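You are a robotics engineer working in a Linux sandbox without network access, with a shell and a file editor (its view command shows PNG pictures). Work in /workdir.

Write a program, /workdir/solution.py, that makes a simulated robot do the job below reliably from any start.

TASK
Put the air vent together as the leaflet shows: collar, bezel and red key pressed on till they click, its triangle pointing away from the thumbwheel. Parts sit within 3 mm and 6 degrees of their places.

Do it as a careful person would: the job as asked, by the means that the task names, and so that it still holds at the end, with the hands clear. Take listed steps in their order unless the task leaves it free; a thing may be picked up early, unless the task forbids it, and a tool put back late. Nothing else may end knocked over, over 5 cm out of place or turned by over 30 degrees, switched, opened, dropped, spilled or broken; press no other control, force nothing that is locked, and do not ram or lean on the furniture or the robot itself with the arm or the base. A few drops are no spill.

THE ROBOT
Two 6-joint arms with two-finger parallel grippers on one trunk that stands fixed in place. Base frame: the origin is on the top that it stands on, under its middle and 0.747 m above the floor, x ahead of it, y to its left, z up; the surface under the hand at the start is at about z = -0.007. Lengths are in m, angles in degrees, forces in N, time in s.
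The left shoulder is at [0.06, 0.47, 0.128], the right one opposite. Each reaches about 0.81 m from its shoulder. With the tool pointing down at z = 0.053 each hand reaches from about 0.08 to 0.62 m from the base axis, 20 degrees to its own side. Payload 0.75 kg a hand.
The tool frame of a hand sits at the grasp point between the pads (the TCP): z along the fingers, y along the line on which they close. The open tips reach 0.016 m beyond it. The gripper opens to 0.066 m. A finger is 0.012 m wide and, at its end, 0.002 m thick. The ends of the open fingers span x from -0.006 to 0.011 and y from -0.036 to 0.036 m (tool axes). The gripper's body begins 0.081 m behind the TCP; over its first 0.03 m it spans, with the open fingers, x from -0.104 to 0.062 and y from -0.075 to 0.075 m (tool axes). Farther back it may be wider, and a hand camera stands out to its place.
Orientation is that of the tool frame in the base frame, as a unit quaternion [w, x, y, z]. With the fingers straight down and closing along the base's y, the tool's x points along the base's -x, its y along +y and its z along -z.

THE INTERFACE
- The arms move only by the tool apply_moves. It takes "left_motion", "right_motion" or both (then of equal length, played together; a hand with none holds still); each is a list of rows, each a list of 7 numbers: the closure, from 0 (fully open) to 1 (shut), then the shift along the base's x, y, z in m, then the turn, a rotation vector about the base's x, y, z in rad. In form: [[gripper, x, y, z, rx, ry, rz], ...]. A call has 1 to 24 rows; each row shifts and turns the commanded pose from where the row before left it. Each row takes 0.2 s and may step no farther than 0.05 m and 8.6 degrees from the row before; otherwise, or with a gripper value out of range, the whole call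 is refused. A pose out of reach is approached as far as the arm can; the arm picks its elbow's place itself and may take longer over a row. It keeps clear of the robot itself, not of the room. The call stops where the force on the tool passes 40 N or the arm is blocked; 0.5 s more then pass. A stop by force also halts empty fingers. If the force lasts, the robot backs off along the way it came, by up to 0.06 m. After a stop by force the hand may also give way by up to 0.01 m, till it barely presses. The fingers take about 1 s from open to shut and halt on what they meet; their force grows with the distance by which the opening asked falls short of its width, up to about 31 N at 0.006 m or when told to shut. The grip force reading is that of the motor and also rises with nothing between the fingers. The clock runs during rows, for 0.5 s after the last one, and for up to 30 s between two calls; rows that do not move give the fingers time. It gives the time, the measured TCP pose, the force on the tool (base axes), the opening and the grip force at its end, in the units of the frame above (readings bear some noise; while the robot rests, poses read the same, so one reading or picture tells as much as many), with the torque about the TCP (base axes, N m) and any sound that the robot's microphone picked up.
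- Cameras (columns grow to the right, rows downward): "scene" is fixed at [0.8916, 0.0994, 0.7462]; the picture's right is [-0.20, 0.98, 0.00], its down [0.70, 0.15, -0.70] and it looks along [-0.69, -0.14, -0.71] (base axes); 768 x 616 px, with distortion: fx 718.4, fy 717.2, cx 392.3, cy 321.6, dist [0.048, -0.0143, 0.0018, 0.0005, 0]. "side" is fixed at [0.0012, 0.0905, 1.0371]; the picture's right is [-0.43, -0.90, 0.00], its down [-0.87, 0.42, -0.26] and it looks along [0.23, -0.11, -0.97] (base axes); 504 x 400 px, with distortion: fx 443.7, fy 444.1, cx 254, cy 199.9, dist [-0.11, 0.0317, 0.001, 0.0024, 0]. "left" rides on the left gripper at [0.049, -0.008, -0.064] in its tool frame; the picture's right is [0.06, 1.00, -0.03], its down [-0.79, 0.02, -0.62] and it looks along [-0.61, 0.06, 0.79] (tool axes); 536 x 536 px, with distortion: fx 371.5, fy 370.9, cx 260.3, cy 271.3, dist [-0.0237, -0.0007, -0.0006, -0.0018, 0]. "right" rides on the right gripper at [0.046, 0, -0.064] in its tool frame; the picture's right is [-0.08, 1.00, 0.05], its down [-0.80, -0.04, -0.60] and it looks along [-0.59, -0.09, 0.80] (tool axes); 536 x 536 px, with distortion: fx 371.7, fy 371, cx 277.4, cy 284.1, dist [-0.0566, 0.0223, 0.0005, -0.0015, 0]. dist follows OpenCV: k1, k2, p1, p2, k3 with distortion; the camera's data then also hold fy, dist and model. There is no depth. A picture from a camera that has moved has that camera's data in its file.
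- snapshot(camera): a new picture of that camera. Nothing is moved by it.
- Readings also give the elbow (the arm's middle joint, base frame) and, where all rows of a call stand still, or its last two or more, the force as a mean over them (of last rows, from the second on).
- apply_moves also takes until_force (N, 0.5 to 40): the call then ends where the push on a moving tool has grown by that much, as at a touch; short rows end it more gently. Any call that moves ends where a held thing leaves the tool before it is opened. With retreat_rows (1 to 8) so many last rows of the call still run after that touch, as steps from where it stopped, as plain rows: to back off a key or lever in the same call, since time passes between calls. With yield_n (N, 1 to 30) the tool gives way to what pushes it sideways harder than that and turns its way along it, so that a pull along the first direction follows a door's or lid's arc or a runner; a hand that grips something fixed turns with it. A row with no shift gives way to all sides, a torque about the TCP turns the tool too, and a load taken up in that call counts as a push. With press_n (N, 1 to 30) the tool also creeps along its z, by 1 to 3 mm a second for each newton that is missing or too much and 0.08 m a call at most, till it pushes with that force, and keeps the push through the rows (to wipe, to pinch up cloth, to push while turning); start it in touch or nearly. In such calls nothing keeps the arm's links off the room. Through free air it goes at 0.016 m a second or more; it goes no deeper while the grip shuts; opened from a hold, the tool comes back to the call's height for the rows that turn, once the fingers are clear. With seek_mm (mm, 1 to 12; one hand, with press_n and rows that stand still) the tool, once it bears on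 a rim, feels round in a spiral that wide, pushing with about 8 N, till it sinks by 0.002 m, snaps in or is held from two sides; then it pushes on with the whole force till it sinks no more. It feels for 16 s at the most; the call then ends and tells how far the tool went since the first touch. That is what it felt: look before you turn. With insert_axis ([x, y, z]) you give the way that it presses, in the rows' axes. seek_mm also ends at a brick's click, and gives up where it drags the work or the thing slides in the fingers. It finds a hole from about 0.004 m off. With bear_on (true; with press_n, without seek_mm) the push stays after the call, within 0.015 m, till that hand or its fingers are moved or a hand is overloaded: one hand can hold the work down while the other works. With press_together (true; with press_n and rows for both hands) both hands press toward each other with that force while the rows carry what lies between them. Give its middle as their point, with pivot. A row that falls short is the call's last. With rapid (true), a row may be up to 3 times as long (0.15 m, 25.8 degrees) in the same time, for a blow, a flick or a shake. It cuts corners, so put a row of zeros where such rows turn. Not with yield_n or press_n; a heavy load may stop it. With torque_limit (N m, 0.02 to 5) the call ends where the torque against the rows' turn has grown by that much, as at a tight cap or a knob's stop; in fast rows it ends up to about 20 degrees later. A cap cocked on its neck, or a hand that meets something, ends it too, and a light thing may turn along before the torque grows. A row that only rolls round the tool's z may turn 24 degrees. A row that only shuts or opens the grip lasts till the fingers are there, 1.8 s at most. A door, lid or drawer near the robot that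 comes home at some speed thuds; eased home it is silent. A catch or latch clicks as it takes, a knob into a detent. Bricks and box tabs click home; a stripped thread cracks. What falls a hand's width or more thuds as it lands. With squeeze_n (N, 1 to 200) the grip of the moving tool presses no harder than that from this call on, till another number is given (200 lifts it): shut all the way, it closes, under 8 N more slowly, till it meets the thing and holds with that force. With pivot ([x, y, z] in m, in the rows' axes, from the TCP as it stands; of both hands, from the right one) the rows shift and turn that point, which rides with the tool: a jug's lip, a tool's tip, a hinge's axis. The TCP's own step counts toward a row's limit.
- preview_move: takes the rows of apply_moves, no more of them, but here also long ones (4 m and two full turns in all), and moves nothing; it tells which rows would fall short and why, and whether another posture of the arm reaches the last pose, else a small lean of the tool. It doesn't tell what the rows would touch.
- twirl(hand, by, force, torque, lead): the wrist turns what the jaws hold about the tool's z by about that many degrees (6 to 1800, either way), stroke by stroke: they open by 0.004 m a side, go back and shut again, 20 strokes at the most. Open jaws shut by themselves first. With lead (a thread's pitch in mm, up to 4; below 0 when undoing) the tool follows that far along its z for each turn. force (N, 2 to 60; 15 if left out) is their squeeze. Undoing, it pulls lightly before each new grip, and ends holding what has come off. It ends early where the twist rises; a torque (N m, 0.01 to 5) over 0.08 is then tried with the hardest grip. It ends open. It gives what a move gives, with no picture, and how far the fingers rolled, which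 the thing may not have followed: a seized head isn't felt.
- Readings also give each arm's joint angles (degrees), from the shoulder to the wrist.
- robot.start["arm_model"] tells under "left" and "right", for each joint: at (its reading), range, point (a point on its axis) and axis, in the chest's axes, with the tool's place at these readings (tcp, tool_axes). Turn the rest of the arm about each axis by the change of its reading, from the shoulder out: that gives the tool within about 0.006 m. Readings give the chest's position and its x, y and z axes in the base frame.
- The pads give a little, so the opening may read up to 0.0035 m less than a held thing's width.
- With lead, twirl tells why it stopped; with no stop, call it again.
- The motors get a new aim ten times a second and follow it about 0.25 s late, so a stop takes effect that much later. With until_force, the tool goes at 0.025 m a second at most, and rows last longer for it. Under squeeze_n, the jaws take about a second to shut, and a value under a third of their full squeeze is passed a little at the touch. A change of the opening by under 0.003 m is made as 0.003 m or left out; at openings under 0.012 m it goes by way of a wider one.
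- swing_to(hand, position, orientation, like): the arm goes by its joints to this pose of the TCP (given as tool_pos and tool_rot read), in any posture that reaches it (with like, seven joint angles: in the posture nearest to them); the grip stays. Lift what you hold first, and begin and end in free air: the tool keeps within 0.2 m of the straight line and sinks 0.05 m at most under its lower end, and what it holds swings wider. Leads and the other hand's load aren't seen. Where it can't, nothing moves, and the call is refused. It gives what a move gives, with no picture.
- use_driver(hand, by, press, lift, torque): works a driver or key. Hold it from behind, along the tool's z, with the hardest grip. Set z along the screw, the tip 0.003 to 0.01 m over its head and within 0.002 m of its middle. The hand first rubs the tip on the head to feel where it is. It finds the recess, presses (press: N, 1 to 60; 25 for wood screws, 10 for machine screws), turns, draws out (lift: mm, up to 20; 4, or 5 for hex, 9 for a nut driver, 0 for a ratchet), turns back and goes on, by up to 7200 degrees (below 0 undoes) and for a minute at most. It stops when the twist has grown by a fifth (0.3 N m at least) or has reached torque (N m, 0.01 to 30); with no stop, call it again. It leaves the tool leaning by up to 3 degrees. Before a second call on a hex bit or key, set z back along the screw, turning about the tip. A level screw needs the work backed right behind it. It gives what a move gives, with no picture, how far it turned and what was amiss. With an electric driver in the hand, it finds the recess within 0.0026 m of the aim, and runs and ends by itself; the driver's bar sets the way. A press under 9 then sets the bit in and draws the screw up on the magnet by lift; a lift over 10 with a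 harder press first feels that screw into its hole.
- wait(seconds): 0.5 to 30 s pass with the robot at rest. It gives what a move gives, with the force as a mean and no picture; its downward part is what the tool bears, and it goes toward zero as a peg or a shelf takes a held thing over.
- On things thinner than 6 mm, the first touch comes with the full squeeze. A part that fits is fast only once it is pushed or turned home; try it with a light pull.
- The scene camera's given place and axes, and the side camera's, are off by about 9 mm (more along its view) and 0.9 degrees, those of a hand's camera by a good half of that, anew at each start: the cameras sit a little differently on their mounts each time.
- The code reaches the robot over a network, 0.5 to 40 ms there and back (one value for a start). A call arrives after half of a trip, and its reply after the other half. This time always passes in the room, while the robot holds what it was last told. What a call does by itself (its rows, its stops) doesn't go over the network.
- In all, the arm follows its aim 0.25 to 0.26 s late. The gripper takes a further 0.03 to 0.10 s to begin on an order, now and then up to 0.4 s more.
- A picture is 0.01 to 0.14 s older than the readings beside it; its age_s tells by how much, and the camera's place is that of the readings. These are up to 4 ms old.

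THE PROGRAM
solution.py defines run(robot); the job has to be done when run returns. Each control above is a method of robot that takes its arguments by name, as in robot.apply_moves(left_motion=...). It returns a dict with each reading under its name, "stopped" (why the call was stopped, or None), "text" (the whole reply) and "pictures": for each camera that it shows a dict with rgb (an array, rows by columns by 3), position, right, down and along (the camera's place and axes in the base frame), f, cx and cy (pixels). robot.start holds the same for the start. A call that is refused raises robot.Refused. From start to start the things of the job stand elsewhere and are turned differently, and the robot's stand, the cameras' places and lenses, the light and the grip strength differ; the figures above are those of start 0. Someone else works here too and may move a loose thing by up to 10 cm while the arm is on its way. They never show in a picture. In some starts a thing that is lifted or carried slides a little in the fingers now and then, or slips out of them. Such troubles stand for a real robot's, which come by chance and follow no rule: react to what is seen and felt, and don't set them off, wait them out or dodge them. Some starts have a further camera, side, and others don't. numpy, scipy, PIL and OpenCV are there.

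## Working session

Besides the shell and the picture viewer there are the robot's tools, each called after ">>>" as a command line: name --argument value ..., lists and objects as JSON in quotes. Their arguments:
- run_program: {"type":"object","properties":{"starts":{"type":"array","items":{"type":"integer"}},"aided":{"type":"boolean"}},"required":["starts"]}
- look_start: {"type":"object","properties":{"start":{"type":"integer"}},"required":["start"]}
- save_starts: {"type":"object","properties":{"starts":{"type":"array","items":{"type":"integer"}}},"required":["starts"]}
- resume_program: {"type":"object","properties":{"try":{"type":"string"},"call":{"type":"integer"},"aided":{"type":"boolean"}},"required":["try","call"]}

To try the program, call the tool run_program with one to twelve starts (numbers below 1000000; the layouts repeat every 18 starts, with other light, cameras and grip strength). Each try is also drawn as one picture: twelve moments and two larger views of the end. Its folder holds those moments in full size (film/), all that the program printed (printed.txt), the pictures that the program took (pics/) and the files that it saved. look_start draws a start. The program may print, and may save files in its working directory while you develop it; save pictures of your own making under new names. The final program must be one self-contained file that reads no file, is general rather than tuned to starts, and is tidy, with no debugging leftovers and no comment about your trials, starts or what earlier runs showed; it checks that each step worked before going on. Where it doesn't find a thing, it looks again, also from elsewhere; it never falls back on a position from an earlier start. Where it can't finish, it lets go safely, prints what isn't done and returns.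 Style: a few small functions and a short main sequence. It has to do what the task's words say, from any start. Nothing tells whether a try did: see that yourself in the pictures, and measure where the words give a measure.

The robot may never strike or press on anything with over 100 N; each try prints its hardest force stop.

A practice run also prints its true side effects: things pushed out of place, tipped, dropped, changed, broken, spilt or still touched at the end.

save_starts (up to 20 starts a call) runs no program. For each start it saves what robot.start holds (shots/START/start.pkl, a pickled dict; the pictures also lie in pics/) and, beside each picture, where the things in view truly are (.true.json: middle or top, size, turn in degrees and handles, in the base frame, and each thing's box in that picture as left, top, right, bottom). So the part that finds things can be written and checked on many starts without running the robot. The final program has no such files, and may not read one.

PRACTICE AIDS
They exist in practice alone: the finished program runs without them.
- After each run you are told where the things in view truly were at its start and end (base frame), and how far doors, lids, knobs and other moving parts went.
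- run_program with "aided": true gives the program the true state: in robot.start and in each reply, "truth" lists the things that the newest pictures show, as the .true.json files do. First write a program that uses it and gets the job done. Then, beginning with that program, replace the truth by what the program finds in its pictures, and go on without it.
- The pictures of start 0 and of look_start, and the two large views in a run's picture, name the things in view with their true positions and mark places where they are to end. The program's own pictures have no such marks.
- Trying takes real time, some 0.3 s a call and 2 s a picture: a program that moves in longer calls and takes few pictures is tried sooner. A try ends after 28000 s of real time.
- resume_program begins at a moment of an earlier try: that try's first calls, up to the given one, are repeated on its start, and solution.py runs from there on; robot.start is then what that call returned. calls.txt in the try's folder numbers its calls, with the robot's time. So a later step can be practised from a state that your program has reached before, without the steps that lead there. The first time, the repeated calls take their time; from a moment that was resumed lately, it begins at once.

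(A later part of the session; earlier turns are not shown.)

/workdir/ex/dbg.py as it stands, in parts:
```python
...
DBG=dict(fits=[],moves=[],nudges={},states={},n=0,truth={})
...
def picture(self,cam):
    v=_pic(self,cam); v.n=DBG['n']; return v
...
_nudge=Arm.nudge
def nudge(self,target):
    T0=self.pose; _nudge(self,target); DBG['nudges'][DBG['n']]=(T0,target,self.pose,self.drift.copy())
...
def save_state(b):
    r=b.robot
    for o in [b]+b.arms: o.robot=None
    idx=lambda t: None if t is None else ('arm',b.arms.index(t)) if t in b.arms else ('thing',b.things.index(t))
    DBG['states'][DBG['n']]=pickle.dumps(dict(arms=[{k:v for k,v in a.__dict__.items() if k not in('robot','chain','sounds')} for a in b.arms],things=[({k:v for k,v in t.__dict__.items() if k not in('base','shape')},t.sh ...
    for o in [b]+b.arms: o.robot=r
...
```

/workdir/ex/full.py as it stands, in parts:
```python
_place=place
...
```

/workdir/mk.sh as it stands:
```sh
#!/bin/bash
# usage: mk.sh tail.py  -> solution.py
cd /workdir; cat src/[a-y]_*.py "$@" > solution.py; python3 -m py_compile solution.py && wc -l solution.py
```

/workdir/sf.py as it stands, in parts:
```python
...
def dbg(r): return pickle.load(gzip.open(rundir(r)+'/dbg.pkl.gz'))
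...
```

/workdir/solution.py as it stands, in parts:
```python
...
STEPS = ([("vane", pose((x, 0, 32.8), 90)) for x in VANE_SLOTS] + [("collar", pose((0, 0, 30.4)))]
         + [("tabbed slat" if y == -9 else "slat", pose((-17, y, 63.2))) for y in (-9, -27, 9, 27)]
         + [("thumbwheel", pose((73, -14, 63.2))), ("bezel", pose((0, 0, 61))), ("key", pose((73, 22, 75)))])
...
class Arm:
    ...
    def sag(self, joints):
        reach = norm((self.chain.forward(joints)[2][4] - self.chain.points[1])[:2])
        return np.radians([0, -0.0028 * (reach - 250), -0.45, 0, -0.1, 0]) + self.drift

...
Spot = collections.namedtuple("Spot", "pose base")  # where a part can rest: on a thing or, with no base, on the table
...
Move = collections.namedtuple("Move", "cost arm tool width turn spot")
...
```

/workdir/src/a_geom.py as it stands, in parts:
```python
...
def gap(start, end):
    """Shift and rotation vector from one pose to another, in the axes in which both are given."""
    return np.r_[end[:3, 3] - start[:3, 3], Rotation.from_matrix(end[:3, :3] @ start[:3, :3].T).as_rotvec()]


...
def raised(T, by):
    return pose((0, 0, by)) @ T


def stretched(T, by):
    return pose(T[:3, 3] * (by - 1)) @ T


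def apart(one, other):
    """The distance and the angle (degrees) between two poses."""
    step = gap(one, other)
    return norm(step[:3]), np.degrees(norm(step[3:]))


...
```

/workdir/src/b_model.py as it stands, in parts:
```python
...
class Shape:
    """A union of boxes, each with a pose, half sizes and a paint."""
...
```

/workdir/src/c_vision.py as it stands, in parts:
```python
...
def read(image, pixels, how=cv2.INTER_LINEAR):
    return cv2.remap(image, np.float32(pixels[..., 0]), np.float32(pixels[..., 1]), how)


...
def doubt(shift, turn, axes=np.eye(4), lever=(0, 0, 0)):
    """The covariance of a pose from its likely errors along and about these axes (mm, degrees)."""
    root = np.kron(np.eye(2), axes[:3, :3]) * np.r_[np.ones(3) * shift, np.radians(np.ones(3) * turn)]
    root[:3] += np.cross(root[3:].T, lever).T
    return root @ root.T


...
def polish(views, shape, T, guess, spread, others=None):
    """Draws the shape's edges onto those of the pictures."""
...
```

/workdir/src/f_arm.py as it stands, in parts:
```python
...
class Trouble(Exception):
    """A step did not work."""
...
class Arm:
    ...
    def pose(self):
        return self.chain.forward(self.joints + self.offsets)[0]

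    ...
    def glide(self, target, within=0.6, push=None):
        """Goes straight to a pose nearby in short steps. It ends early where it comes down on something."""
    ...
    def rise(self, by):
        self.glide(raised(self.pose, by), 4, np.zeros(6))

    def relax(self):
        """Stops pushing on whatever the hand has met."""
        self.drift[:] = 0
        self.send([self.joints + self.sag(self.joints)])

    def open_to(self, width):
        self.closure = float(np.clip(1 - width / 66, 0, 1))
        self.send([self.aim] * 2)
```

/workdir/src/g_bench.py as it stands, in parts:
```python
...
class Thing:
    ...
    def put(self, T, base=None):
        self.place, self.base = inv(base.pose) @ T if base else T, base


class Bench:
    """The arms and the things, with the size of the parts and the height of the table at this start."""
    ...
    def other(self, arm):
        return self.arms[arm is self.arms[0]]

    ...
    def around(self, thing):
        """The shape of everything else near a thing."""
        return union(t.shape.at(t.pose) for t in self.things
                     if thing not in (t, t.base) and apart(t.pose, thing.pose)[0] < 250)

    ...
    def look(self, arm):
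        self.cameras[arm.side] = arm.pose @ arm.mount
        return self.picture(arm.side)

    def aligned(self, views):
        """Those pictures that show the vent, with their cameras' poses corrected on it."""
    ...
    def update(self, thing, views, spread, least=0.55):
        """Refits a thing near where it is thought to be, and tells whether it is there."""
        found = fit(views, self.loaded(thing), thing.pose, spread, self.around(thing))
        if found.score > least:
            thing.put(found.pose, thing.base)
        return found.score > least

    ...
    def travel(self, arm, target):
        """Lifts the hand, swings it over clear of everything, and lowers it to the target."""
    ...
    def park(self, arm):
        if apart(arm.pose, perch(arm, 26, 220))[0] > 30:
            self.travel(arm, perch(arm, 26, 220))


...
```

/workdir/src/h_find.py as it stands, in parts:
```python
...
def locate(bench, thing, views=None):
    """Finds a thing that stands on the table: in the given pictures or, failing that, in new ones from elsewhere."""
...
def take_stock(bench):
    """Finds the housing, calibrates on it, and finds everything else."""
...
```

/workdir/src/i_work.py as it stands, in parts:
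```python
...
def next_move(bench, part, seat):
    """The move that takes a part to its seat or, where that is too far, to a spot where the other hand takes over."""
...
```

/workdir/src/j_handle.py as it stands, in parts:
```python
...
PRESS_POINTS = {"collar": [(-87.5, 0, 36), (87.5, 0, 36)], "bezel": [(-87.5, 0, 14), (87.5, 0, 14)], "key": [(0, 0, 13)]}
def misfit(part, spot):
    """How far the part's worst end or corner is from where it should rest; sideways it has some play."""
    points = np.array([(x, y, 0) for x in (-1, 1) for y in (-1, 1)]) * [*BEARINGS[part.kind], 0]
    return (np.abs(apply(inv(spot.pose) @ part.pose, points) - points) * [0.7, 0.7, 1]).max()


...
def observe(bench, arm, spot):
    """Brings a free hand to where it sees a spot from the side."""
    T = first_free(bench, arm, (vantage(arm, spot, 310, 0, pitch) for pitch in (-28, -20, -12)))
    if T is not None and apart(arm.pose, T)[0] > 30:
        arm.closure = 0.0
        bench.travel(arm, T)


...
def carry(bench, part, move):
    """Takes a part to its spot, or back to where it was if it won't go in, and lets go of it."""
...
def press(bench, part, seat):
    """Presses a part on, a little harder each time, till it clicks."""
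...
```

```bash
cd /workdir && cat src/j_handle.py src/k_main.py ex/dbg.py ex/full.py; cat t_seq.py t_plan.py
```

```text
# ---------------------------------------------------------------- handling a part

# Half the length and half the width of what a part rests on.
BEARINGS = {"vane": (38, 0), "slat": (70, 0), "tabbed slat": (70, 0), "thumbwheel": (14, 0), "collar": (90, 41),
            "bezel": (90, 41), "key": (12, 10)}
# Where the parts that click on are pressed. A frame only rocks unless both its ends are pressed.
PRESS_POINTS = {"collar": [(-87.5, 0, 36), (87.5, 0, 36)], "bezel": [(-87.5, 0, 14), (87.5, 0, 14)], "key": [(0, 0, 13)]}


def misfit(part, spot):
    """How far the part's worst end or corner is from where it should rest; sideways it has some play."""
    points = np.array([(x, y, 0) for x in (-1, 1) for y in (-1, 1)]) * [*BEARINGS[part.kind], 0]
    return (np.abs(apply(inv(spot.pose) @ part.pose, points) - points) * [0.7, 0.7, 1]).max()


def holds(move):
    return max(move.width / 2 - 0.6, move.width - 5) < move.arm.width < move.width + 3.2


def sight(bench, arm, part):
    """Refits a part on the table, or the stand that bears it, in a picture from this hand."""
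    shift, turn = (6, 3) if part.base else (12, 8)
    if not bench.update(part.base or part, [bench.look(arm)], doubt((shift, shift, 1.5), (0.4, 0.4, turn)), 0.45):
        raise Trouble(f"the {part.kind} is not where it was")


def pick(bench, part, move):
    """Grips a part and lifts it. Gives the spot where it was."""
    arm = move.arm
    bench.park(bench.other(arm))
    arm.closure = 1 - (move.width + (7 if part.base is bench.housing else 11)) / 66
    bench.travel(arm, raised(part.pose @ move.tool, 35))
    if part.base is not bench.housing:
        sight(bench, arm, part)
    part.tried.append(move)
    arm.glide(raised(part.pose @ move.tool, 18), 1.5)
    arm.glide(part.pose @ move.tool)
    origin, slide = Spot(part.pose @ move.turn, part.base), to_step(inv(arm.pose) @ part.pose @ move.tool)
    arm.open_to(0)
    if not holds(move):
        raise Trouble(f"the fingers did not close on the {part.kind}")
    part.put(arm.pose @ from_step(slide * [1, 0, 1, 0, 1, 0]) @ inv(move.tool) @ move.turn, arm)
    arm.rise(24)
    return origin


def observe(bench, arm, spot):
    """Brings a free hand to where it sees a spot from the side."""
    T = first_free(bench, arm, (vantage(arm, spot, 310, 0, pitch) for pitch in (-28, -20, -12)))
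    if T is not None and apart(arm.pose, T)[0] > 30:
        arm.closure = 0.0
        bench.travel(arm, T)


def watch(bench, part, move):
    """Refits the part in the hand, since it may have slid."""
    arm = move.arm
    views = [bench.look(arm)] + bench.aligned([bench.look(bench.other(arm)), bench.picture("scene")])
    spread = doubt((1.5, 0.6, 2.5), (1.5, 6, 0.8), arm.pose, gap(arm.pose @ TIP, part.pose)[:3])
    if not (holds(move) and bench.update(part, views, spread, 0.25)):
        raise Trouble(f"the {part.kind} is not in the hand")


def place(bench, part, move, spot, side):
    """Tries to bring the part in the hand into a spot, and tells whether it went in."""
    arm, way = move.arm, list(gates(bench, part, spot, side))
    try:
        bench.travel(arm, raised(way[0][0], 12) @ inv(part.place))
        if spot.base is bench.housing:
            observe(bench, bench.other(arm), way[0][0][:3, 3])
        watch(bench, part, move)
        for n, (T, force) in enumerate(way):
            if not bench.clicked:
                push = None if force is None else np.r_[force, np.cross(gap(arm.pose, part.pose)[:3], force)]
                arm.glide(T @ inv(part.place), 0.8 if n == 1 else 1.3, push)
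        arm.relax()
        watch(bench, part, move)
    except Trouble:
        if not holds(move):
            raise
        arm.relax()
        return bench.clicked
    return bench.clicked or misfit(part, spot) < 4


def carry(bench, part, move):
    """Takes a part to its spot, or back to where it was if it won't go in, and lets go of it."""
    arm, spot, origin = move.arm, move.spot, pick(bench, part, move)
    for side in (1, -1, 1):
        if place(bench, part, move, spot, side):
            break
        arm.rise(20)
    else:
        spot = origin
        place(bench, part, move, spot, 1)
    part.put(*spot)
    arm.open_to(arm.width + 8)
    arm.rise(20)


def pressing_pose(bench, arm, point):
    """The shut fingertips on a point of the vent, with the hand leaning away from the other one."""
    yaw = yaw_of(bench.housing.pose) + 180 * (apply(inv(bench.housing.pose), arm.chain.points[1])[0] < 0)
    return pose(point, yaw, 15) @ DOWN @ inv(TIP)


def press(bench, part, seat):
    """Presses a part on, a little harder each time, till it clicks."""
    points = sorted(apply(seat.pose, np.array(PRESS_POINTS[part.kind]) * bench.scale), key=lambda p: -p[1])
    arms = bench.arms if points[1:] else [min(bench.arms, key=lambda arm: norm(arm.chain.points[1] - points[0]))]
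    for arm in bench.arms:
        bench.park(arm)
    for arm, point in zip(arms, points):
        arm.closure = 1.0
        bench.travel(arm, raised(pressing_pose(bench, arm, point), 22))
        for height in (10, 3):
            arm.glide(raised(pressing_pose(bench, arm, point), height), 1.2)
    rests = [(arm, arm.joints + arm.sag(arm.joints)) for arm in arms]
    for force, (arm, rest) in itertools.product(range(4, 34, 4), rests):
        if not bench.clicked and norm(arm.force) < 31:
            arm.send([rest - arm.chain.forward(rest)[1][2] * force / STIFFNESS] * 3)
    for arm, rest in rests:
        arm.send([rest] * 2)
    for arm in arms:
        arm.rise(12)
    if not bench.clicked:
        raise Trouble(f"the {part.kind} did not click")


# ---------------------------------------------------------------- when a step fails

def free_hands(bench):
    """Opens the fingers a little and lifts both hands clear."""
    for arm in bench.arms:
        for part in [t for t in bench.things if t.base is arm]:
            part.put(part.pose)
        arm.relax()
        arm.open_to(arm.width + 9)
        arm.glide(raised(arm.pose, 20), 5)
    for arm in bench.arms:
        bench.park(arm)


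def find_again(bench, part):
    if part.base is None:
        locate(bench, part)
    elif part.base is not bench.housing:
        slats = [t for t in bench.things if t.base is part.base]
        if part.kind == "tabbed slat":
            for slat, T in zip(slats, np.roll([t.place for t in slats], -1, axis=0)):
                slat.place = T
        else:
            locate(bench, part.base)


# ---------------------------------------------------------------- the job

def install(bench, part, seat):
    bench.sounds.clear()
    for _ in range(7):
        try:
            move = next_move(bench, part, seat)
            carry(bench, part, move)
            if part.base is bench.housing and move.spot is seat:
                if part.kind in PRESS_POINTS and not bench.clicked:
                    press(bench, part, seat)
                return part.put(*seat)
        except Trouble as trouble:
            print(f"{trouble}; looking again")
            free_hands(bench)
            find_again(bench, part)
    raise Trouble(f"the {part.kind} would not go in")


def run(robot):
    bench, steps = Bench(robot), list(STEPS)
    try:
        take_stock(bench)
        rack = inv(bench.housing.pose) @ next(t.pose for t in bench.things if t.kind == "vane stand")
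        steps[:5] = sorted(steps[:5], key=lambda step: -apart(step[1], rack)[0])
        while steps:
            kind, seat = steps[0]
            part = next(t for t in bench.things if t.kind == kind and t.base is not bench.housing)
            install(bench, part, Spot(bench.housing.pose @ stretched(seat, bench.scale), bench.housing))
            steps.pop(0)
    except (Trouble, robot.Refused) as trouble:
        print(f"Stopped: {trouble}. Not done: {', '.join(kind for kind, _ in steps)}.")
    free_hands(bench)


# ---- debugging
import pickle, time, sys
np.set_printoptions(precision=1,suppress=True,linewidth=200)
DBG=dict(fits=[],moves=[],nudges={},states={},n=0,truth={})
class Spy:
    def __init__(s,r): s.r=r; s.start=r.start; s.Refused=r.Refused; DBG['start']=r.start
    def __getattr__(s,name):
        def call(**k):
            o=getattr(s.r,name)(**k); DBG['n']+=1
            t=o.get('truth') or []
            if t: DBG['truth'][DBG['n']]=t['things'] if isinstance(t,dict) else t
            if name!='snapshot': DBG['moves'].append((DBG['n'],name,k,{a:b for a,b in o.items() if a not in('pictures','truth')}))
            return o
        return call
_pic=Bench.picture
def picture(self,cam):
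    v=_pic(self,cam); v.n=DBG['n']; return v
Bench.picture=picture
_nudge=Arm.nudge
def nudge(self,target):
    T0=self.pose; _nudge(self,target); DBG['nudges'][DBG['n']]=(T0,target,self.pose,self.drift.copy())
Arm.nudge=nudge
_fit=fit
def fit(views,shape,guess,spread,others=None,count=2):
    f=_fit(views,shape,guess,spread,others,count)
    if sys._getframe(1).f_code.co_name!='search':
        DBG['fits'].append(dict(n=DBG['n'],views=[(getattr(v,'n',0),v.pose.copy(),np.packbits(v.mask)) for v in views],shape=shape.boxes,guess=guess,spread=spread,others=others.boxes if others else None,fit=tuple(f),kind=getattr(sys._getframe(1).f_locals.get('thing'),'kind','')))
    return f
fit_=fit
def dump(): 
    import gzip; pickle.dump(DBG,gzip.open('dbg.pkl.gz','wb',1))
def true_near(kind,T):
    t=DBG['truth'][max(DBG['truth'])] if DBG['truth'] else []
    t=[x for x in t if kind.split()[-1] in x['name'] and 'stand' not in x['name']]
    if t:
        x=min(t,key=lambda x:norm(1000*np.array(x['centre'])-T[:3,3])); return x['centre'],x['yaw'],x['tilt']
def save_state(b):
    r=b.robot
    for o in [b]+b.arms: o.robot=None
    idx=lambda t: None if t is None else ('arm',b.arms.index(t)) if t in b.arms else ('thing',b.things.index(t))
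    DBG['states'][DBG['n']]=pickle.dumps(dict(arms=[{k:v for k,v in a.__dict__.items() if k not in('robot','chain','sounds')} for a in b.arms],things=[({k:v for k,v in t.__dict__.items() if k not in('base','shape')},t.shape.boxes,idx(t.base)) for t in b.things],bench={k:v for k,v in b.__dict__.items() if k not in('robot','arms','things','housing','sounds')}))
    for o in [b]+b.arms: o.robot=r
def load_state(b,blob):
    S=pickle.loads(blob); b.__dict__.update(S['bench']); b.things=[Thing(d['kind'],1) for d,_,_ in S['things']]; b.housing=b.things[0]
    for a,d in zip(b.arms,S['arms']): a.__dict__.update(d)
    for t,(d,boxes,i) in zip(b.things,S['things']): t.__dict__.update(d); t.shape=Shape(boxes); t.base=i and (b.arms if i[0]=='arm' else b.things)[i[1]]

_place=place
def place(bench,part,move,spot):
    ok=_place(bench,part,move,spot); return ok
_misfit=misfit
def misfit(part,spot):
    m=_misfit(part,spot); who=sys._getframe(1).f_code.co_name
    DBG.setdefault('misfit',[]).append((DBG['n'],who,part.kind,m,to_step(inv(spot.pose)@part.pose)*[1,1,1,57,57,57],DBG['fits'][-1]['fit'][1]))
    LINE.append('%s%.1f'%(who[0],m)); return m
LINE=[]
_install=install
def install(bench,part,seat):
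    save_state(bench); n=DBG['n']; LINE.clear()
    try: _install(bench,part,seat)
    finally: print(part.kind,n,*LINE,*bench.sounds)
_press=press
def press(bench,part,seat):
    save_state(bench); n=DBG['n']
    try: _press(bench,part,seat)
    finally: LINE.append('F%.0f'%max(m[3][s+'_force'][2] for m in DBG['moves'] if m[0]>n for s in ('left','right')))
_carry=carry
def carry(bench,part,move):
    save_state(bench); LINE.append('%s:%.1f'%(move.arm.side[0].upper(),move.cost))
    try: return _carry(bench,part,move)
    except Trouble: LINE.append('!%d'%DBG['n']); save_state(bench); raise
_run=run
def run(robot):
    t0=time.time()
    try: _run(Spy(robot))
    finally: dump(); print(DBG['n'],round(time.time()-t0))
from sf import *
import t_plan, dev
for s in map(int,sys.argv[1:]):
    b,TR=t_plan.world(s); st=b.robot.start; t0=time.time()
    b.housing=[t for t in b.things if t.kind=='housing'][0]
    vs=[View(st['pictures'][n]) for n in ('scene','side') if n in st['pictures']]; dev.fixed_views=lambda b: vs[:1]
    sl=[t for t in b.things if t.kind=='slat'][1]; sl.kind='tabbed slat'
    steps=list(STEPS); rack=inv(b.housing.pose)@TR['vane stand']; steps[:5]=sorted(steps[:5],key=lambda x:-apart(x[1],rack)[0]); out=[]
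    for kind,seat in steps:
        p=next(t for t in b.things if t.kind==kind and t.base is not b.housing); seat=Spot(b.housing.pose@stretched(seat,b.scale),b.housing); o=kind[:3]
        for _ in range(3):
            try: m=next_move(b,p,seat)
            except Trouble: o+=' NONE'; break
            o+=' %s%.1f'%(m.arm.side[0],m.cost); p.put(*m.spot)
            if m.spot is seat: break
            o+='@%d,%d'%tuple(m.spot.pose[:2,3])
        p.put(*seat); out.append(o)
    print(s,'|'.join(out),round(time.time()-t0),flush=True)
from dev import *
class Rb: pass
def world(s):
    Rb.start=pickle.load(open(f'shots/{s}/start.pkl','rb')); b=Bench(Rb); TR,sc,tz=truth(s,sv(s) if s in SV else None); b.scale,b.table=sc,tz
    for n,T in TR.items():
        if n in SHAPES and 'slat'!=n[-4:]:
            t=Thing(n,1 if n=='leaflet' else sc); t.put(T@pose((0,-95,0)) if n=='leaflet' else T); b.things.append(t)
            b.things+=[Thing(n.split()[0],sc,pose((0,y,24.8)),t) for y in {"vane stand": VANE_RACK, "slat stand": SLAT_RACK}.get(n,())]
    return b,TR
SEATS=dict(vane=[pose((x,0,32.8),90) for x in VANE_SLOTS],slat=[pose((-17,y,62.8)) for y in SLAT_SLOTS],collar=[pose((0,0,30))],bezel=[pose((0,0,60))],thumbwheel=[pose((73,-14,62.8))],key=[pose((73,22,74))])
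if __name__=='__main__':
  for s in SV:
    b,TR=world(s); out=[]; t0=time.time()
    for k,S in SEATS.items():
        o=k[:3]
        for p,T in zip([t for t in b.things if t.kind==k],S):
            g=best_move(b,p,p.pose,[TR['housing']@stretched(T@G,b.scale) for G in GATES[k]]); o+=f" {g.arm.side[0]}{-np.degrees(np.arcsin(-g.tool[2,0])):.0f}:{g.cost:.1f}" if g.arm else ' --'
        out.append(o)
    print(s,' | '.join(out),round(time.time()-t0,1))
```

View /workdir/start0/pics/000_scene.png

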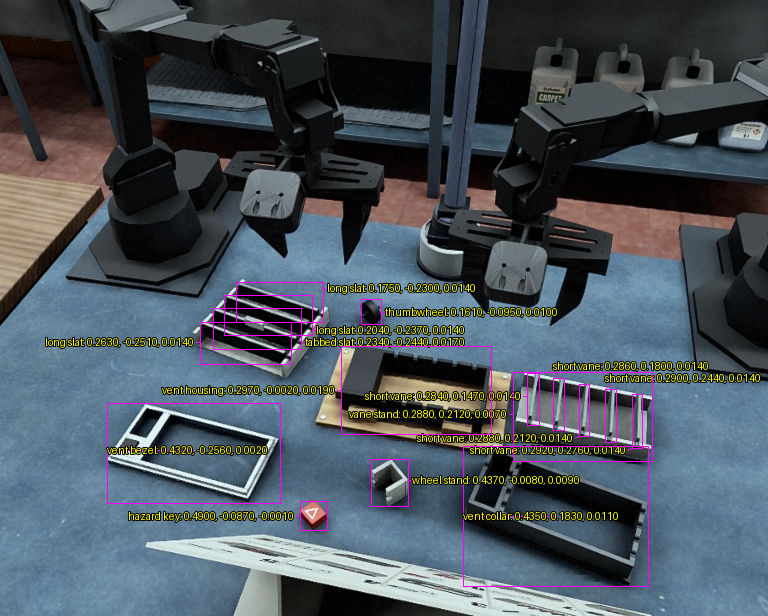

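```bash
cd /workdir && ls; ls runs; cat dev.py sf.py hl.py lg.py mf.py sl.py tt.py; df -h . | tail -1; du -sh runs; cat old/src_013/j_handle.py | sed -n 1,200p | grep -n "all_views\|release" 
```

```text
__pycache__
bundle.py
ctl.py
data
dev.py
ex
heard.py
hl.py
lg.py
mf.py
mk.sh
mont.py
old
pics
runs
sf.py
shots
sl.py
solution.py
src
start0
t.py
t2.py
t_cal.py
t_find.py
t_h.py
t_leaf.py
t_mount.py
t_plan.py
t_seq.py
tt.py
v
003_start0
004_start6
006_start6
007_start6
008_start2
008_start7
009_start0
009_start1
009_start11
009_start12
009_start13
009_start15
009_start16
009_start17
009_start4
009_start9
010_start0
011_start0
011_start2
011_start4
011_start7
012_start120
012_start139
012_start159
012_start18
012_start37
012_start58
012_start79
012_start99
015_start139
015_start29
015_start30
015_start35
015_start37
015_start79
import os
os.environ['OMP_NUM_THREADS']=os.environ['OPENBLAS_NUM_THREADS']='1'
import json, glob, pickle, time, sys
for _f in sorted(glob.glob('/workdir/src/[a-y]_*.py')): exec(compile(open(_f).read(),_f,'exec'))
from mont import mont
np.set_printoptions(precision=2,suppress=True,linewidth=200)
def load(path):
    d=json.load(open(path[:-4]+'.json')); d['rgb']=cv2.imread(path)[:,:,::-1].copy(); return d
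def draw(view,items,z=2,gamma=0.7,text='',crop=False):
    im=(255*(view.rgb[:,:,::-1]/255)**gamma).astype(np.uint8)
    im[view.mask==0]=im[view.mask==0]*0.7+[0,40,0]
    im=cv2.resize(im,None,fx=z,fy=z,interpolation=cv2.INTER_CUBIC); allp=[]
    for k,it in enumerate(items):
        p,n,c,_=outline(view,*it,most=3000)
        if len(p)==0: continue
        px=motion(view,it[1],p)[0]; m,cl=nearest_edges(view,px,n,c,1.2); allp.append(px)
        for q,nn,mm,cc in zip(px,n,m,cl):
            q=(q+.5)*z-.5; t=np.array([nn[1],-nn[0]])*1.5
            cv2.line(im,tuple(np.int32((q-t)*16)),tuple(np.int32((q+t)*16)),[(0,255,0),(255,255,0),(0,255,255)][k%3] if abs(mm)<1.5 and cc>0.25 else (0,0,255),1,cv2.LINE_AA,4)
    if crop and allp:
        a=np.vstack(allp); lo=np.maximum(a.min(0)-15,0)*z; hi=(a.max(0)+15)*z; im=im[int(lo[1]):int(hi[1]),int(lo[0]):int(hi[0])].copy()
    if view.step==2: im=cv2.rotate(im,cv2.ROTATE_180)
    cv2.putText(im,text,(3,16),0,0.55,(0,255,255),1)
    return im
SV=[0,1,2,4,7,9,11,12,13,15,16,17]
NM={'vent housing':'housing','vent collar':'collar','vent bezel':'bezel','hazard key':'key'}
def truth(s,d=None):
    T={}
    for k in (s%18,s%18+18):
        for f in glob.glob(f'/workdir/shots/{k}/pics/*.true.json'):
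            for t in json.load(open(f))['things']: T[t['name']]=t
    if d: T.update(d['TRU'])
    sc=T['vent collar']['size'][0]*1000/185.6; tz=T['vent collar']['foot_top_z'][0]*1000
    out={NM.get(n,n):pose((t['centre'][0]*1000,t['centre'][1]*1000,tz+sc*{'vent housing':8,'thumbwheel':17,'tabbed slat':24.8}.get(n,0)),t['yaw']) for n,t in T.items()}
    return out,sc,tz
def sv(s): return pickle.load(open(f'/workdir/data/sv/{s}.pkl','rb'))
def calviews(s):
    d=sv(s); x,S=pickle.load(open('/workdir/data/cal.pkl','rb'))[s]; V=[]
    for p in d['P']:
        v=View(p['pic']); v.tag=p['tag']
        if p['tag']!='fixed':
            k=('left','right').index(p['side']); m=moved(p['mount'],x[12*k+6:][:6]); tl=Chain(d['start'],p['side']).forward(p['joints']+x[12*k:][:6])[0]; v.pose=tl@m; hide_fingers(v,tl,p['width'])
        V.append(v)
    return (V,*truth(s,d))
def wire(v,shape,z=1,im=None,col=(0,255,0)):
    if im is None: im=cv2.resize((255*(v.rgb[:,:,::-1]/255)**.6).astype(np.uint8),None,fx=z,fy=z,interpolation=cv2.INTER_CUBIC)
    for B,h,_ in shape.boxes:
        c=np.array(list(itertools.product((-1,1),repeat=3))); P=apply(inv(v.pose)@B,c*h); p=(v.project(P)+.5)*z-.5
        for i in range(8):
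            for j in range(i):
                if np.abs(c[i]-c[j]).sum()==2 and min(P[i,2],P[j,2])>20: cv2.line(im,tuple(np.int32(p[i]*16)),tuple(np.int32(p[j]*16)),col,1,cv2.LINE_AA,4)
    return im
# usage: sf.py RUN [fit indices]  -> lists fits or draws them to v/f.png
from dev import *
import gzip
def rundir(r): return sorted(glob.glob(f'/workdir/runs/{r}*'))[0] if not os.path.isdir(f'/workdir/runs/{r}') else f'/workdir/runs/{r}'
def dbg(r): return pickle.load(gzip.open(rundir(r)+'/dbg.pkl.gz'))
def picfile(r,n):
    calls=[int(l.split()[0]) for l in open(rundir(r)+'/calls.txt') if 'snapshot' in l]
    fs=sorted(glob.glob(f'{rundir(r)}/pics/*.png'),key=lambda f:int(os.path.basename(f).split('_')[0]))
    return fs[len(fs)-len(calls)+calls.index(n)]
def views_of(r,f):
    out=[]
    for n,P,m in f['views']:
        v=View(load(picfile(r,n))); v.pose=P; v.mask=np.unpackbits(m)[:v.mask.size].reshape(v.mask.shape); out.append(v)
    return out
if __name__=='__main__':
    r=sys.argv[1]; D=dbg(r)
    if len(sys.argv)==2:
        for i,f in enumerate(D['fits']): print(i,f['n'],[v[0] for v in f['views']],f['kind'],'%.2f %d'%f['fit'][1:],gap(f['guess'],f['fit'][0])*[1,1,1,57,57,57])
    else:
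        ims=[]
        for i in map(int,sys.argv[2:]):
            f=D['fits'][i]
            for v in views_of(r,f):
                ims.append(draw(v,[(Shape(f['shape']),f['fit'][0],Shape(f['others']) if f['others'] else None)],z=float(os.environ.get('Z',1.5)),text=f"{i} {f['kind']} {f['fit'][1]:.2f}",crop=bool(os.environ.get('CROP'))))
        mont(ims,'v/f.png',int(os.environ.get('C',2)))
def state(r,n,D=None):
    D=D or dbg(r)
    class R: start=D['start']
    src=open('/workdir/ex/dbg.py').read(); exec(src[src.index('def load_state'):],globals())
    b=Bench(R); load_state(b,D['states'][max(k for k in D['states'] if k<=n)]); return b
# hl.py RUN from to [truth filter]: tool tip in housing frame
from sf import *
r=sys.argv[1]; D=dbg(r); a,e=int(sys.argv[2]),int(sys.argv[3]); M={m[0]:m for m in D['moves']}; b=state(r,a,D); H=inv(b.housing.pose)
f=lambda v:' '.join('%5.1f'%x for x in v)
MF={m[0]:m for m in D.get('misfit',[])}; last=None
for n in range(a,e+1):
    if n in M:
        _,name,k,o=M[n]
        for arm in b.arms:
            if arm.side+'_motion' in k:
                arm.take_in(o); T=H@arm.pose@TIP; err=f(gap(H@D['nudges'][n][1]@TIP,T)*[1,1,1,57,57,57]) if n in D['nudges'] else 'rows %d'%len(k[arm.side+'_motion'])
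                print(n,arm.side[0],f(T[:3,3]),'|',err,'| F',' '.join('%.0f'%x for x in H[:3,:3]@arm.force),'w%.1f'%arm.width,o.get('heard',''),(o['stopped'] or '')[:60])
    elif n in D['truth'] and len(sys.argv)>4:
        t=[(np.round(apply(H,1000*np.array(t['centre'])),0).tolist(),round((t['yaw']-yaw_of(b.housing.pose)+90)%180-90),t['tilt']) for t in D['truth'][n] if any(w in t['name'] for w in sys.argv[4:]) and 'stand' not in t['name']]
        if t!=last and t: print(n,'true',*t); last=t
    for x in D['fits']:
        if x['n']==n and x['kind']: print(n,'fit',x['kind'],f(to_step(H@x['fit'][0])*[1,1,1,57,57,57]),'%.2f'%x['fit'][1],'moved',f(gap(H@x['guess'],H@x['fit'][0])*[1,1,1,57,57,57]),'#%d'%[id(y) for y in D['fits']].index(id(x)),'misfit %.1f'%MF[n][3] if n in MF else '')
# lg.py RUN from to [name filter]: move log and truth
from sf import *
r=sys.argv[1]; D=dbg(r); a,b=int(sys.argv[2]),int(sys.argv[3]); M={m[0]:m for m in D['moves']}
for n in range(a,b+1):
    if n in M:
        _,name,k,o=M[n]
        for s in ('left','right'):
            if s+'_motion' in k:
                rows=np.array(k[s+'_motion']); print(n,s[0],len(rows),np.round(rows[:,1:].sum(0)*[1000,1000,1000,57,57,57],1),np.array(o[s+'_tool_pos'])*1000,o[s+'_force'],round(o[s+'_gripper_width']*1000,1),o.get('heard',''),(o['stopped'] or '')[:60])
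    elif n in D['truth'] and len(sys.argv)>4:
        print(n,[(t['name'],t['centre'],t['yaw'],t['tilt'],t['foot_top_z']) for t in D['truth'][n] if any(w in t['name'] for w in sys.argv[4:])])
from sf import *
for d in sorted(glob.glob(f'runs/{sys.argv[1]}*')):
    r=os.path.basename(d); D=dbg(r)
    for n,who,kind,m,e,s in D['misfit']:
        if m>float(sys.argv[2]) and (len(sys.argv)<4 or any(w in kind for w in sys.argv[3:])): print(r[9:],n,who[0],kind[:6],'%.1f'%m,' '.join('%5.1f'%x for x in e),'%.2f'%s)
from sf import *
for d in sorted(glob.glob(f'runs/{sys.argv[1]}*')):
    r=os.path.basename(d); D=dbg(r); out=[]; C={m[0]:m[1] for m in D['misfit']}
    for f in D['fits']:
        if f['kind'] and len(f['views'])>1 and C.get(f['n'],'place')=='place':
            g=to_step(inv(f['guess'])@f['fit'][0])*[1,1,1,57,57,57]
            if norm(g[:3])>3 or norm(g[3:])>3.5: out.append('%d%s %s %.0f,%.0f,%.0f°'%(f['n'],'e'*(f['n'] in C),f['kind'][:3],g[0],g[2],norm(g[3:])))
    print(r[4:],' | '.join(out))
from sf import *
for d in sorted(glob.glob(f'runs/{sys.argv[1]}*')):
    r=os.path.basename(d); D=dbg(r); out=[]; last=0
    for n in sorted(D['truth']):
        for t in D['truth'][n]:
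            if t['name']=='tabbed slat' and (t['tilt']>18)!=last: last=t['tilt']>18; out.append((n,t['tilt']))
    print(r,out)
/dev/vda        252G  4.2G   77G   6% /
1.9G	runs
```

```bash
cd /workdir && ls runs/015_start35 | head -20; ls runs/015_start35/film | head -20; tail -5 runs/015_start35/calls.txt; cat runs/015_start35/printed.txt; ls old; cat heard.py
```

```text
calls.txt
dbg.pkl.gz
film
film.png
pics
printed.txt
solution.py
00_0s.png
01_233s.png
02_373s.png
03_600s.png
04_718s.png
05_915s.png
06_1010s.png
07_1136s.png
08_1193s.png
09_1320s.png
10_1415s.png
11_1479s.png
1547 1472.4 s apply_moves
1548 1473.1 s apply_moves
1549 1473.8 s apply_moves
1550 1474.5 s apply_moves
1551 1478.9 s apply_moves
the vane is not where it was; looking again
vane 55 L:2.0 p1.5 c1.1 R:0.0 !111 R:0.0 p1.9 c0.6
vane 183 L:2.0 p1.4 c1.1 R:0.0 p5.3 p5.2 p3.5 c1.4
vane 346 L:2.0 p1.2 c0.9 R:0.0 p3.1 c0.2
vane 470 L:1.0 p1.8 c1.7
vane 523 L:0.0 p1.4 c0.7
collar 585 L:1.4 p9.3 p8.6 p10.1 p1.1 L:1.4 p8.8 p3.0 c2.1 F16 snap
tabbed slat 882 R:0.0 p6.8 p3.1 c1.0
slat 993 R:0.0 p2.8 c1.3
slat 1064 R:0.0 p4.3 c1.0
slat 1129 R:0.0 p3.3 c1.5
thumbwheel 1199 R:1.2 p1.7 c1.8
the fingers did not close on the bezel; looking again
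bezel 1257 R:0.0 !1274 R:0.0 p6.1 p5.8 p3.6 c2.8 F10 snap
key 1464 R:0.0 p1.5 c1.8 F20 snap
1551 1736
an1.py
an2.py
an3.py
cal0.py
ex_lib.py
fing.py
models0.py
rect.py
src0
src_013
from sf import *
for d in sorted(glob.glob(f'runs/{sys.argv[1]}*')):
    D=dbg(os.path.basename(d)); print(d,[(m[0],m[3]['heard']) for m in D['moves'] if 'heard' in m[3]],list(D['states']))
```

```bash
cd /workdir && python3 - <<'E'
import re
p='src/j_handle.py'; s=open(p).read()
s=s.replace('''def pressing_pose(''','''def vent_views(bench):
    return bench.aligned([bench.look(arm) for arm in bench.arms] + [bench.picture("scene")])


def inspect(bench, part, spot):
    """Makes sure that a part which has been let go of on the vent has stayed in its spot."""
    if not bench.update(part, vent_views(bench), doubt((1.5, 1.5, 2.5), 2), 0.35) or misfit(part, spot) > 3.5:
        raise Trouble(f"the {part.kind} does not sit right")
    part.put(*spot)


def tipped(bench, slat):
    views, poses = vent_views(bench), [slat.pose @ pose(roll=by) for by in (0, 45, -45, 80, -80)]
    return np.argmax([polish(views, slat.shape, T, T, doubt(1, (4, 1, 1), T), bench.around(slat)).score for T in poses]) > 0


def straighten(bench, slat):
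    """Pinches the tabbed slat upright if it has been knocked: the others swing back by themselves."""
    move = slat.tried[-1]
    for along in (28, -28, 28):
        if not tipped(bench, slat):
            return
        T = slat.pose @ move.turn @ pose((along, 0, -9)) @ move.tool
        bench.park(bench.other(move.arm))
        move.arm.closure = 1 - 24 * bench.scale / 66
        bench.travel(move.arm, raised(T, 35))
        move.arm.glide(raised(T, 18), 1.5)
        move.arm.glide(T, 1.5)
        for width in (5, 12):
            move.arm.open_to(width)
        move.arm.rise(24)
        observe(bench, bench.other(move.arm), T[:3, 3])


def pressing_pose(''')
s=s.replace('''        if not bench.clicked and norm(arm.force) < 31:''','''        if not bench.sounds[heard:] and norm(arm.force) < 31:''')
s=s.replace('''    rests = [(arm, arm.joints + arm.sag(arm.joints)) for arm in arms]
''','''    rests, heard = [(arm, arm.joints + arm.sag(arm.joints)) for arm in arms], len(bench.sounds)
''')
open(p,'w').write(s)
open('src/k_main.py','w').write('''

# ---------------------------------------------------------------- when a step fails

def free_hands(bench):
    """Opens the fingers a little and lifts both hands clear."""
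    for arm in bench.arms:
        for part in [t for t in bench.things if t.base is arm]:
            part.put(part.pose)
        arm.relax()
        arm.open_to(arm.width + 9)
        arm.rise(20)
    for arm in bench.arms:
        bench.park(arm)


def lies_on_vent(bench, part):
    """Looks for a part round about its last place, if that was on the vent or over it."""
    if norm(gap(part.pose, bench.housing.pose)[:2]) > 100:
        return False
    part.put(part.pose)
    for arm in bench.arms:
        observe(bench, arm, part.pose[:3, 3])
    return bench.update(part, vent_views(bench), doubt((4, 4, 7), 6), 0.5)


def find_again(bench, part):
    if part.base not in (None, bench.housing):
        locate(bench, part.base)
    elif lies_on_vent(bench, part):
        part.put(part.pose, bench.housing)
    else:
        locate(bench, part)


# ---------------------------------------------------------------- the job

def install(bench, part, seat):
    bench.sounds.clear()
    for _ in range(7):
        try:
            spot = carry(bench, part, next_move(bench, part, seat))
            if spot.base is bench.housing and not bench.clicked:
                inspect(bench, part, spot)
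            if spot is seat and part.kind in PRESS_POINTS and not bench.clicked:
                press(bench, part, seat)
            if spot is seat:
                return
        except Trouble as trouble:
            print(f"{trouble}; looking again")
            free_hands(bench)
            if bench.clicked:
                return part.put(*seat)
            find_again(bench, part)
    raise Trouble(f"the {part.kind} would not go in")


def run(robot):
    bench, steps = Bench(robot), list(STEPS)
    try:
        take_stock(bench)
        rack, tabbed = (next(t for t in bench.things if t.kind == kind) for kind in ("vane stand", "tabbed slat"))
        steps[:5] = sorted(steps[:5], key=lambda step: -apart(bench.housing.pose @ step[1], rack.pose)[0])
        while steps:
            kind, seat = steps[0]
            part = next(t for t in bench.things if t.kind == kind and t.base is not bench.housing)
            install(bench, part, Spot(bench.housing.pose @ stretched(seat, bench.scale), bench.housing))
            steps.pop(0)
            if tabbed.base is bench.housing:
                straighten(bench, tabbed)
    except (Trouble, robot.Refused) as trouble:
        print(f"Stopped: {trouble}. Not done: {', '.join(kind for kind, _ in steps)}.")
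    free_hands(bench)
''')
p='src/j_handle.py'; s=open(p).read()
s=s.replace('''    """Takes a part to its spot, or back to where it was if it won't go in, and lets go of it."""''','''    """Takes a part to its spot, or back to where it was if it won't go in. Gives the spot where it was let go of."""''')
s=s.replace('''    arm.open_to(arm.width + 8)
    arm.rise(20)
''','''    arm.open_to(arm.width + 8)
    arm.rise(20)
    return spot
''')
open(p,'w').write(s)

p='ex/dbg.py'; s=open(p).read()
s=s.replace('''def nudge(self,target):
    T0=self.pose; _nudge(self,target);''','''def nudge(self,target,push=None):
    T0=self.pose; _nudge(self,target,push);''')
s=s.replace("if k not in('base','shape')}","if k not in('base','shape','tried')}|dict(tried=[(m.cost,b.arms.index(m.arm),m.tool,m.width,m.turn) for m in t.tried])")
s=s.replace("t.shape=Shape(boxes);","t.shape=Shape(boxes); t.tried=[Move(m[0],b.arms[m[1]],*m[2:],None) for m in d.get('tried',[])];")
open(p,'w').write(s)
p='ex/full.py'; s=open(p).read()
s=s.replace('''_place=place
def place(bench,part,move,spot):
    ok=_place(bench,part,move,spot); return ok
''','''_tipped=tipped
def tipped(bench,slat):
    save_state(bench); t=_tipped(bench,slat)
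    if t: print('TIPPED',DBG['n'])
    return t
''')
open(p,'w').write(s)
E
python3 t_seq.py 0 1 2 4 7 9 & python3 t_seq.py 11 12 13 15 16 17; wait; ./mk.sh ex/dbg.py ex/full.py
```

```text
0 van l1.2|van l0.0|van l0.0|van l0.0|van l0.0|col l0.8|tab r1.0|sla r0.4|sla r1.1|sla r1.3|thu r0.0|bez r0.9|key r1.7 2
1 van l2.1|van l0.0|van l0.0|van l0.0|van l0.5|col l0.0|tab r0.0|sla r1.5|sla r0.0|sla r0.4|thu r2.3|bez r0.9|key r1.3 2
2 van r2.9|van l2.0|van l0.4|van l0.0|van l0.0|col l1.2|tab r1.3|sla r1.0|sla r0.5|sla r0.7|thu r0.0|bez r0.9|key r1.3 2
4 van r0.1|van r0.6|van r0.9|van r1.2|van r1.2|col l0.8|tab l0.0|sla l0.5|sla l0.3|sla l0.9|thu r0.8|bez r1.4|key r0.1 2
11 van l1.5|van l0.0|van l0.0|van l0.0|van l0.0|col l0.6|tab r0.8|sla r0.3|sla r0.5|sla r1.0|thu r1.1|bez r0.9|key l2.8@100,-90 r0.1 9
7 van r2.0@242,24 l0.0|van r1.8|van r0.4|van r0.0|van r0.0|col l0.0|tab l0.0|sla l0.4|sla l0.3|sla l1.2|thu r0.1|bez r2.2|key r5.3 13
9 van l0.5|van l0.0|van l0.0|van l0.6|van l2.3|col l0.2|tab r0.2|sla r0.4|sla r0.7|sla r0.4|thu r0.5|bez r0.9|key r4.3 2
12 van l2.1|van l0.5|van l0.0|van l0.0|van l0.0|col l1.3|tab r0.1|sla r0.9|sla r0.0|sla r0.5|thu l2.0@125,-60 r0.0|bez r0.9|key l4.7@125,-120 r0.3 29
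13 van l0.1|van l0.0|van l0.0|van l0.0|van l0.0|col l0.8|tab r1.0|sla r1.2|sla r0.0|sla r0.3|thu r1.8|bez r0.9|key r3.1 2
15 van l2.0@197,4 r0.0|van l1.7|van l0.1|van l0.0|van l1.2|col l1.1|tab r0.6|sla r1.1|sla r0.0|sla r0.3|thu r1.1|bez r0.9|key r1.3 3
16 van l2.0@307,4 r0.0|van l2.4|van l0.7|van l0.0|van l0.0|col l1.4|tab r0.6|sla r0.7|sla r0.0|sla r0.4|thu r1.4|bez r0.9|key r0.9 3
17 van r2.5|van l2.0@276,-22 r0.0|van l2.0@276,-22 r0.0|van l1.3|van l0.0|col l1.4|tab r0.6|sla r1.1|sla r0.0|sla r0.4|thu r2.0|bez r0.9|key r0.1 4
1304 solution.py
```

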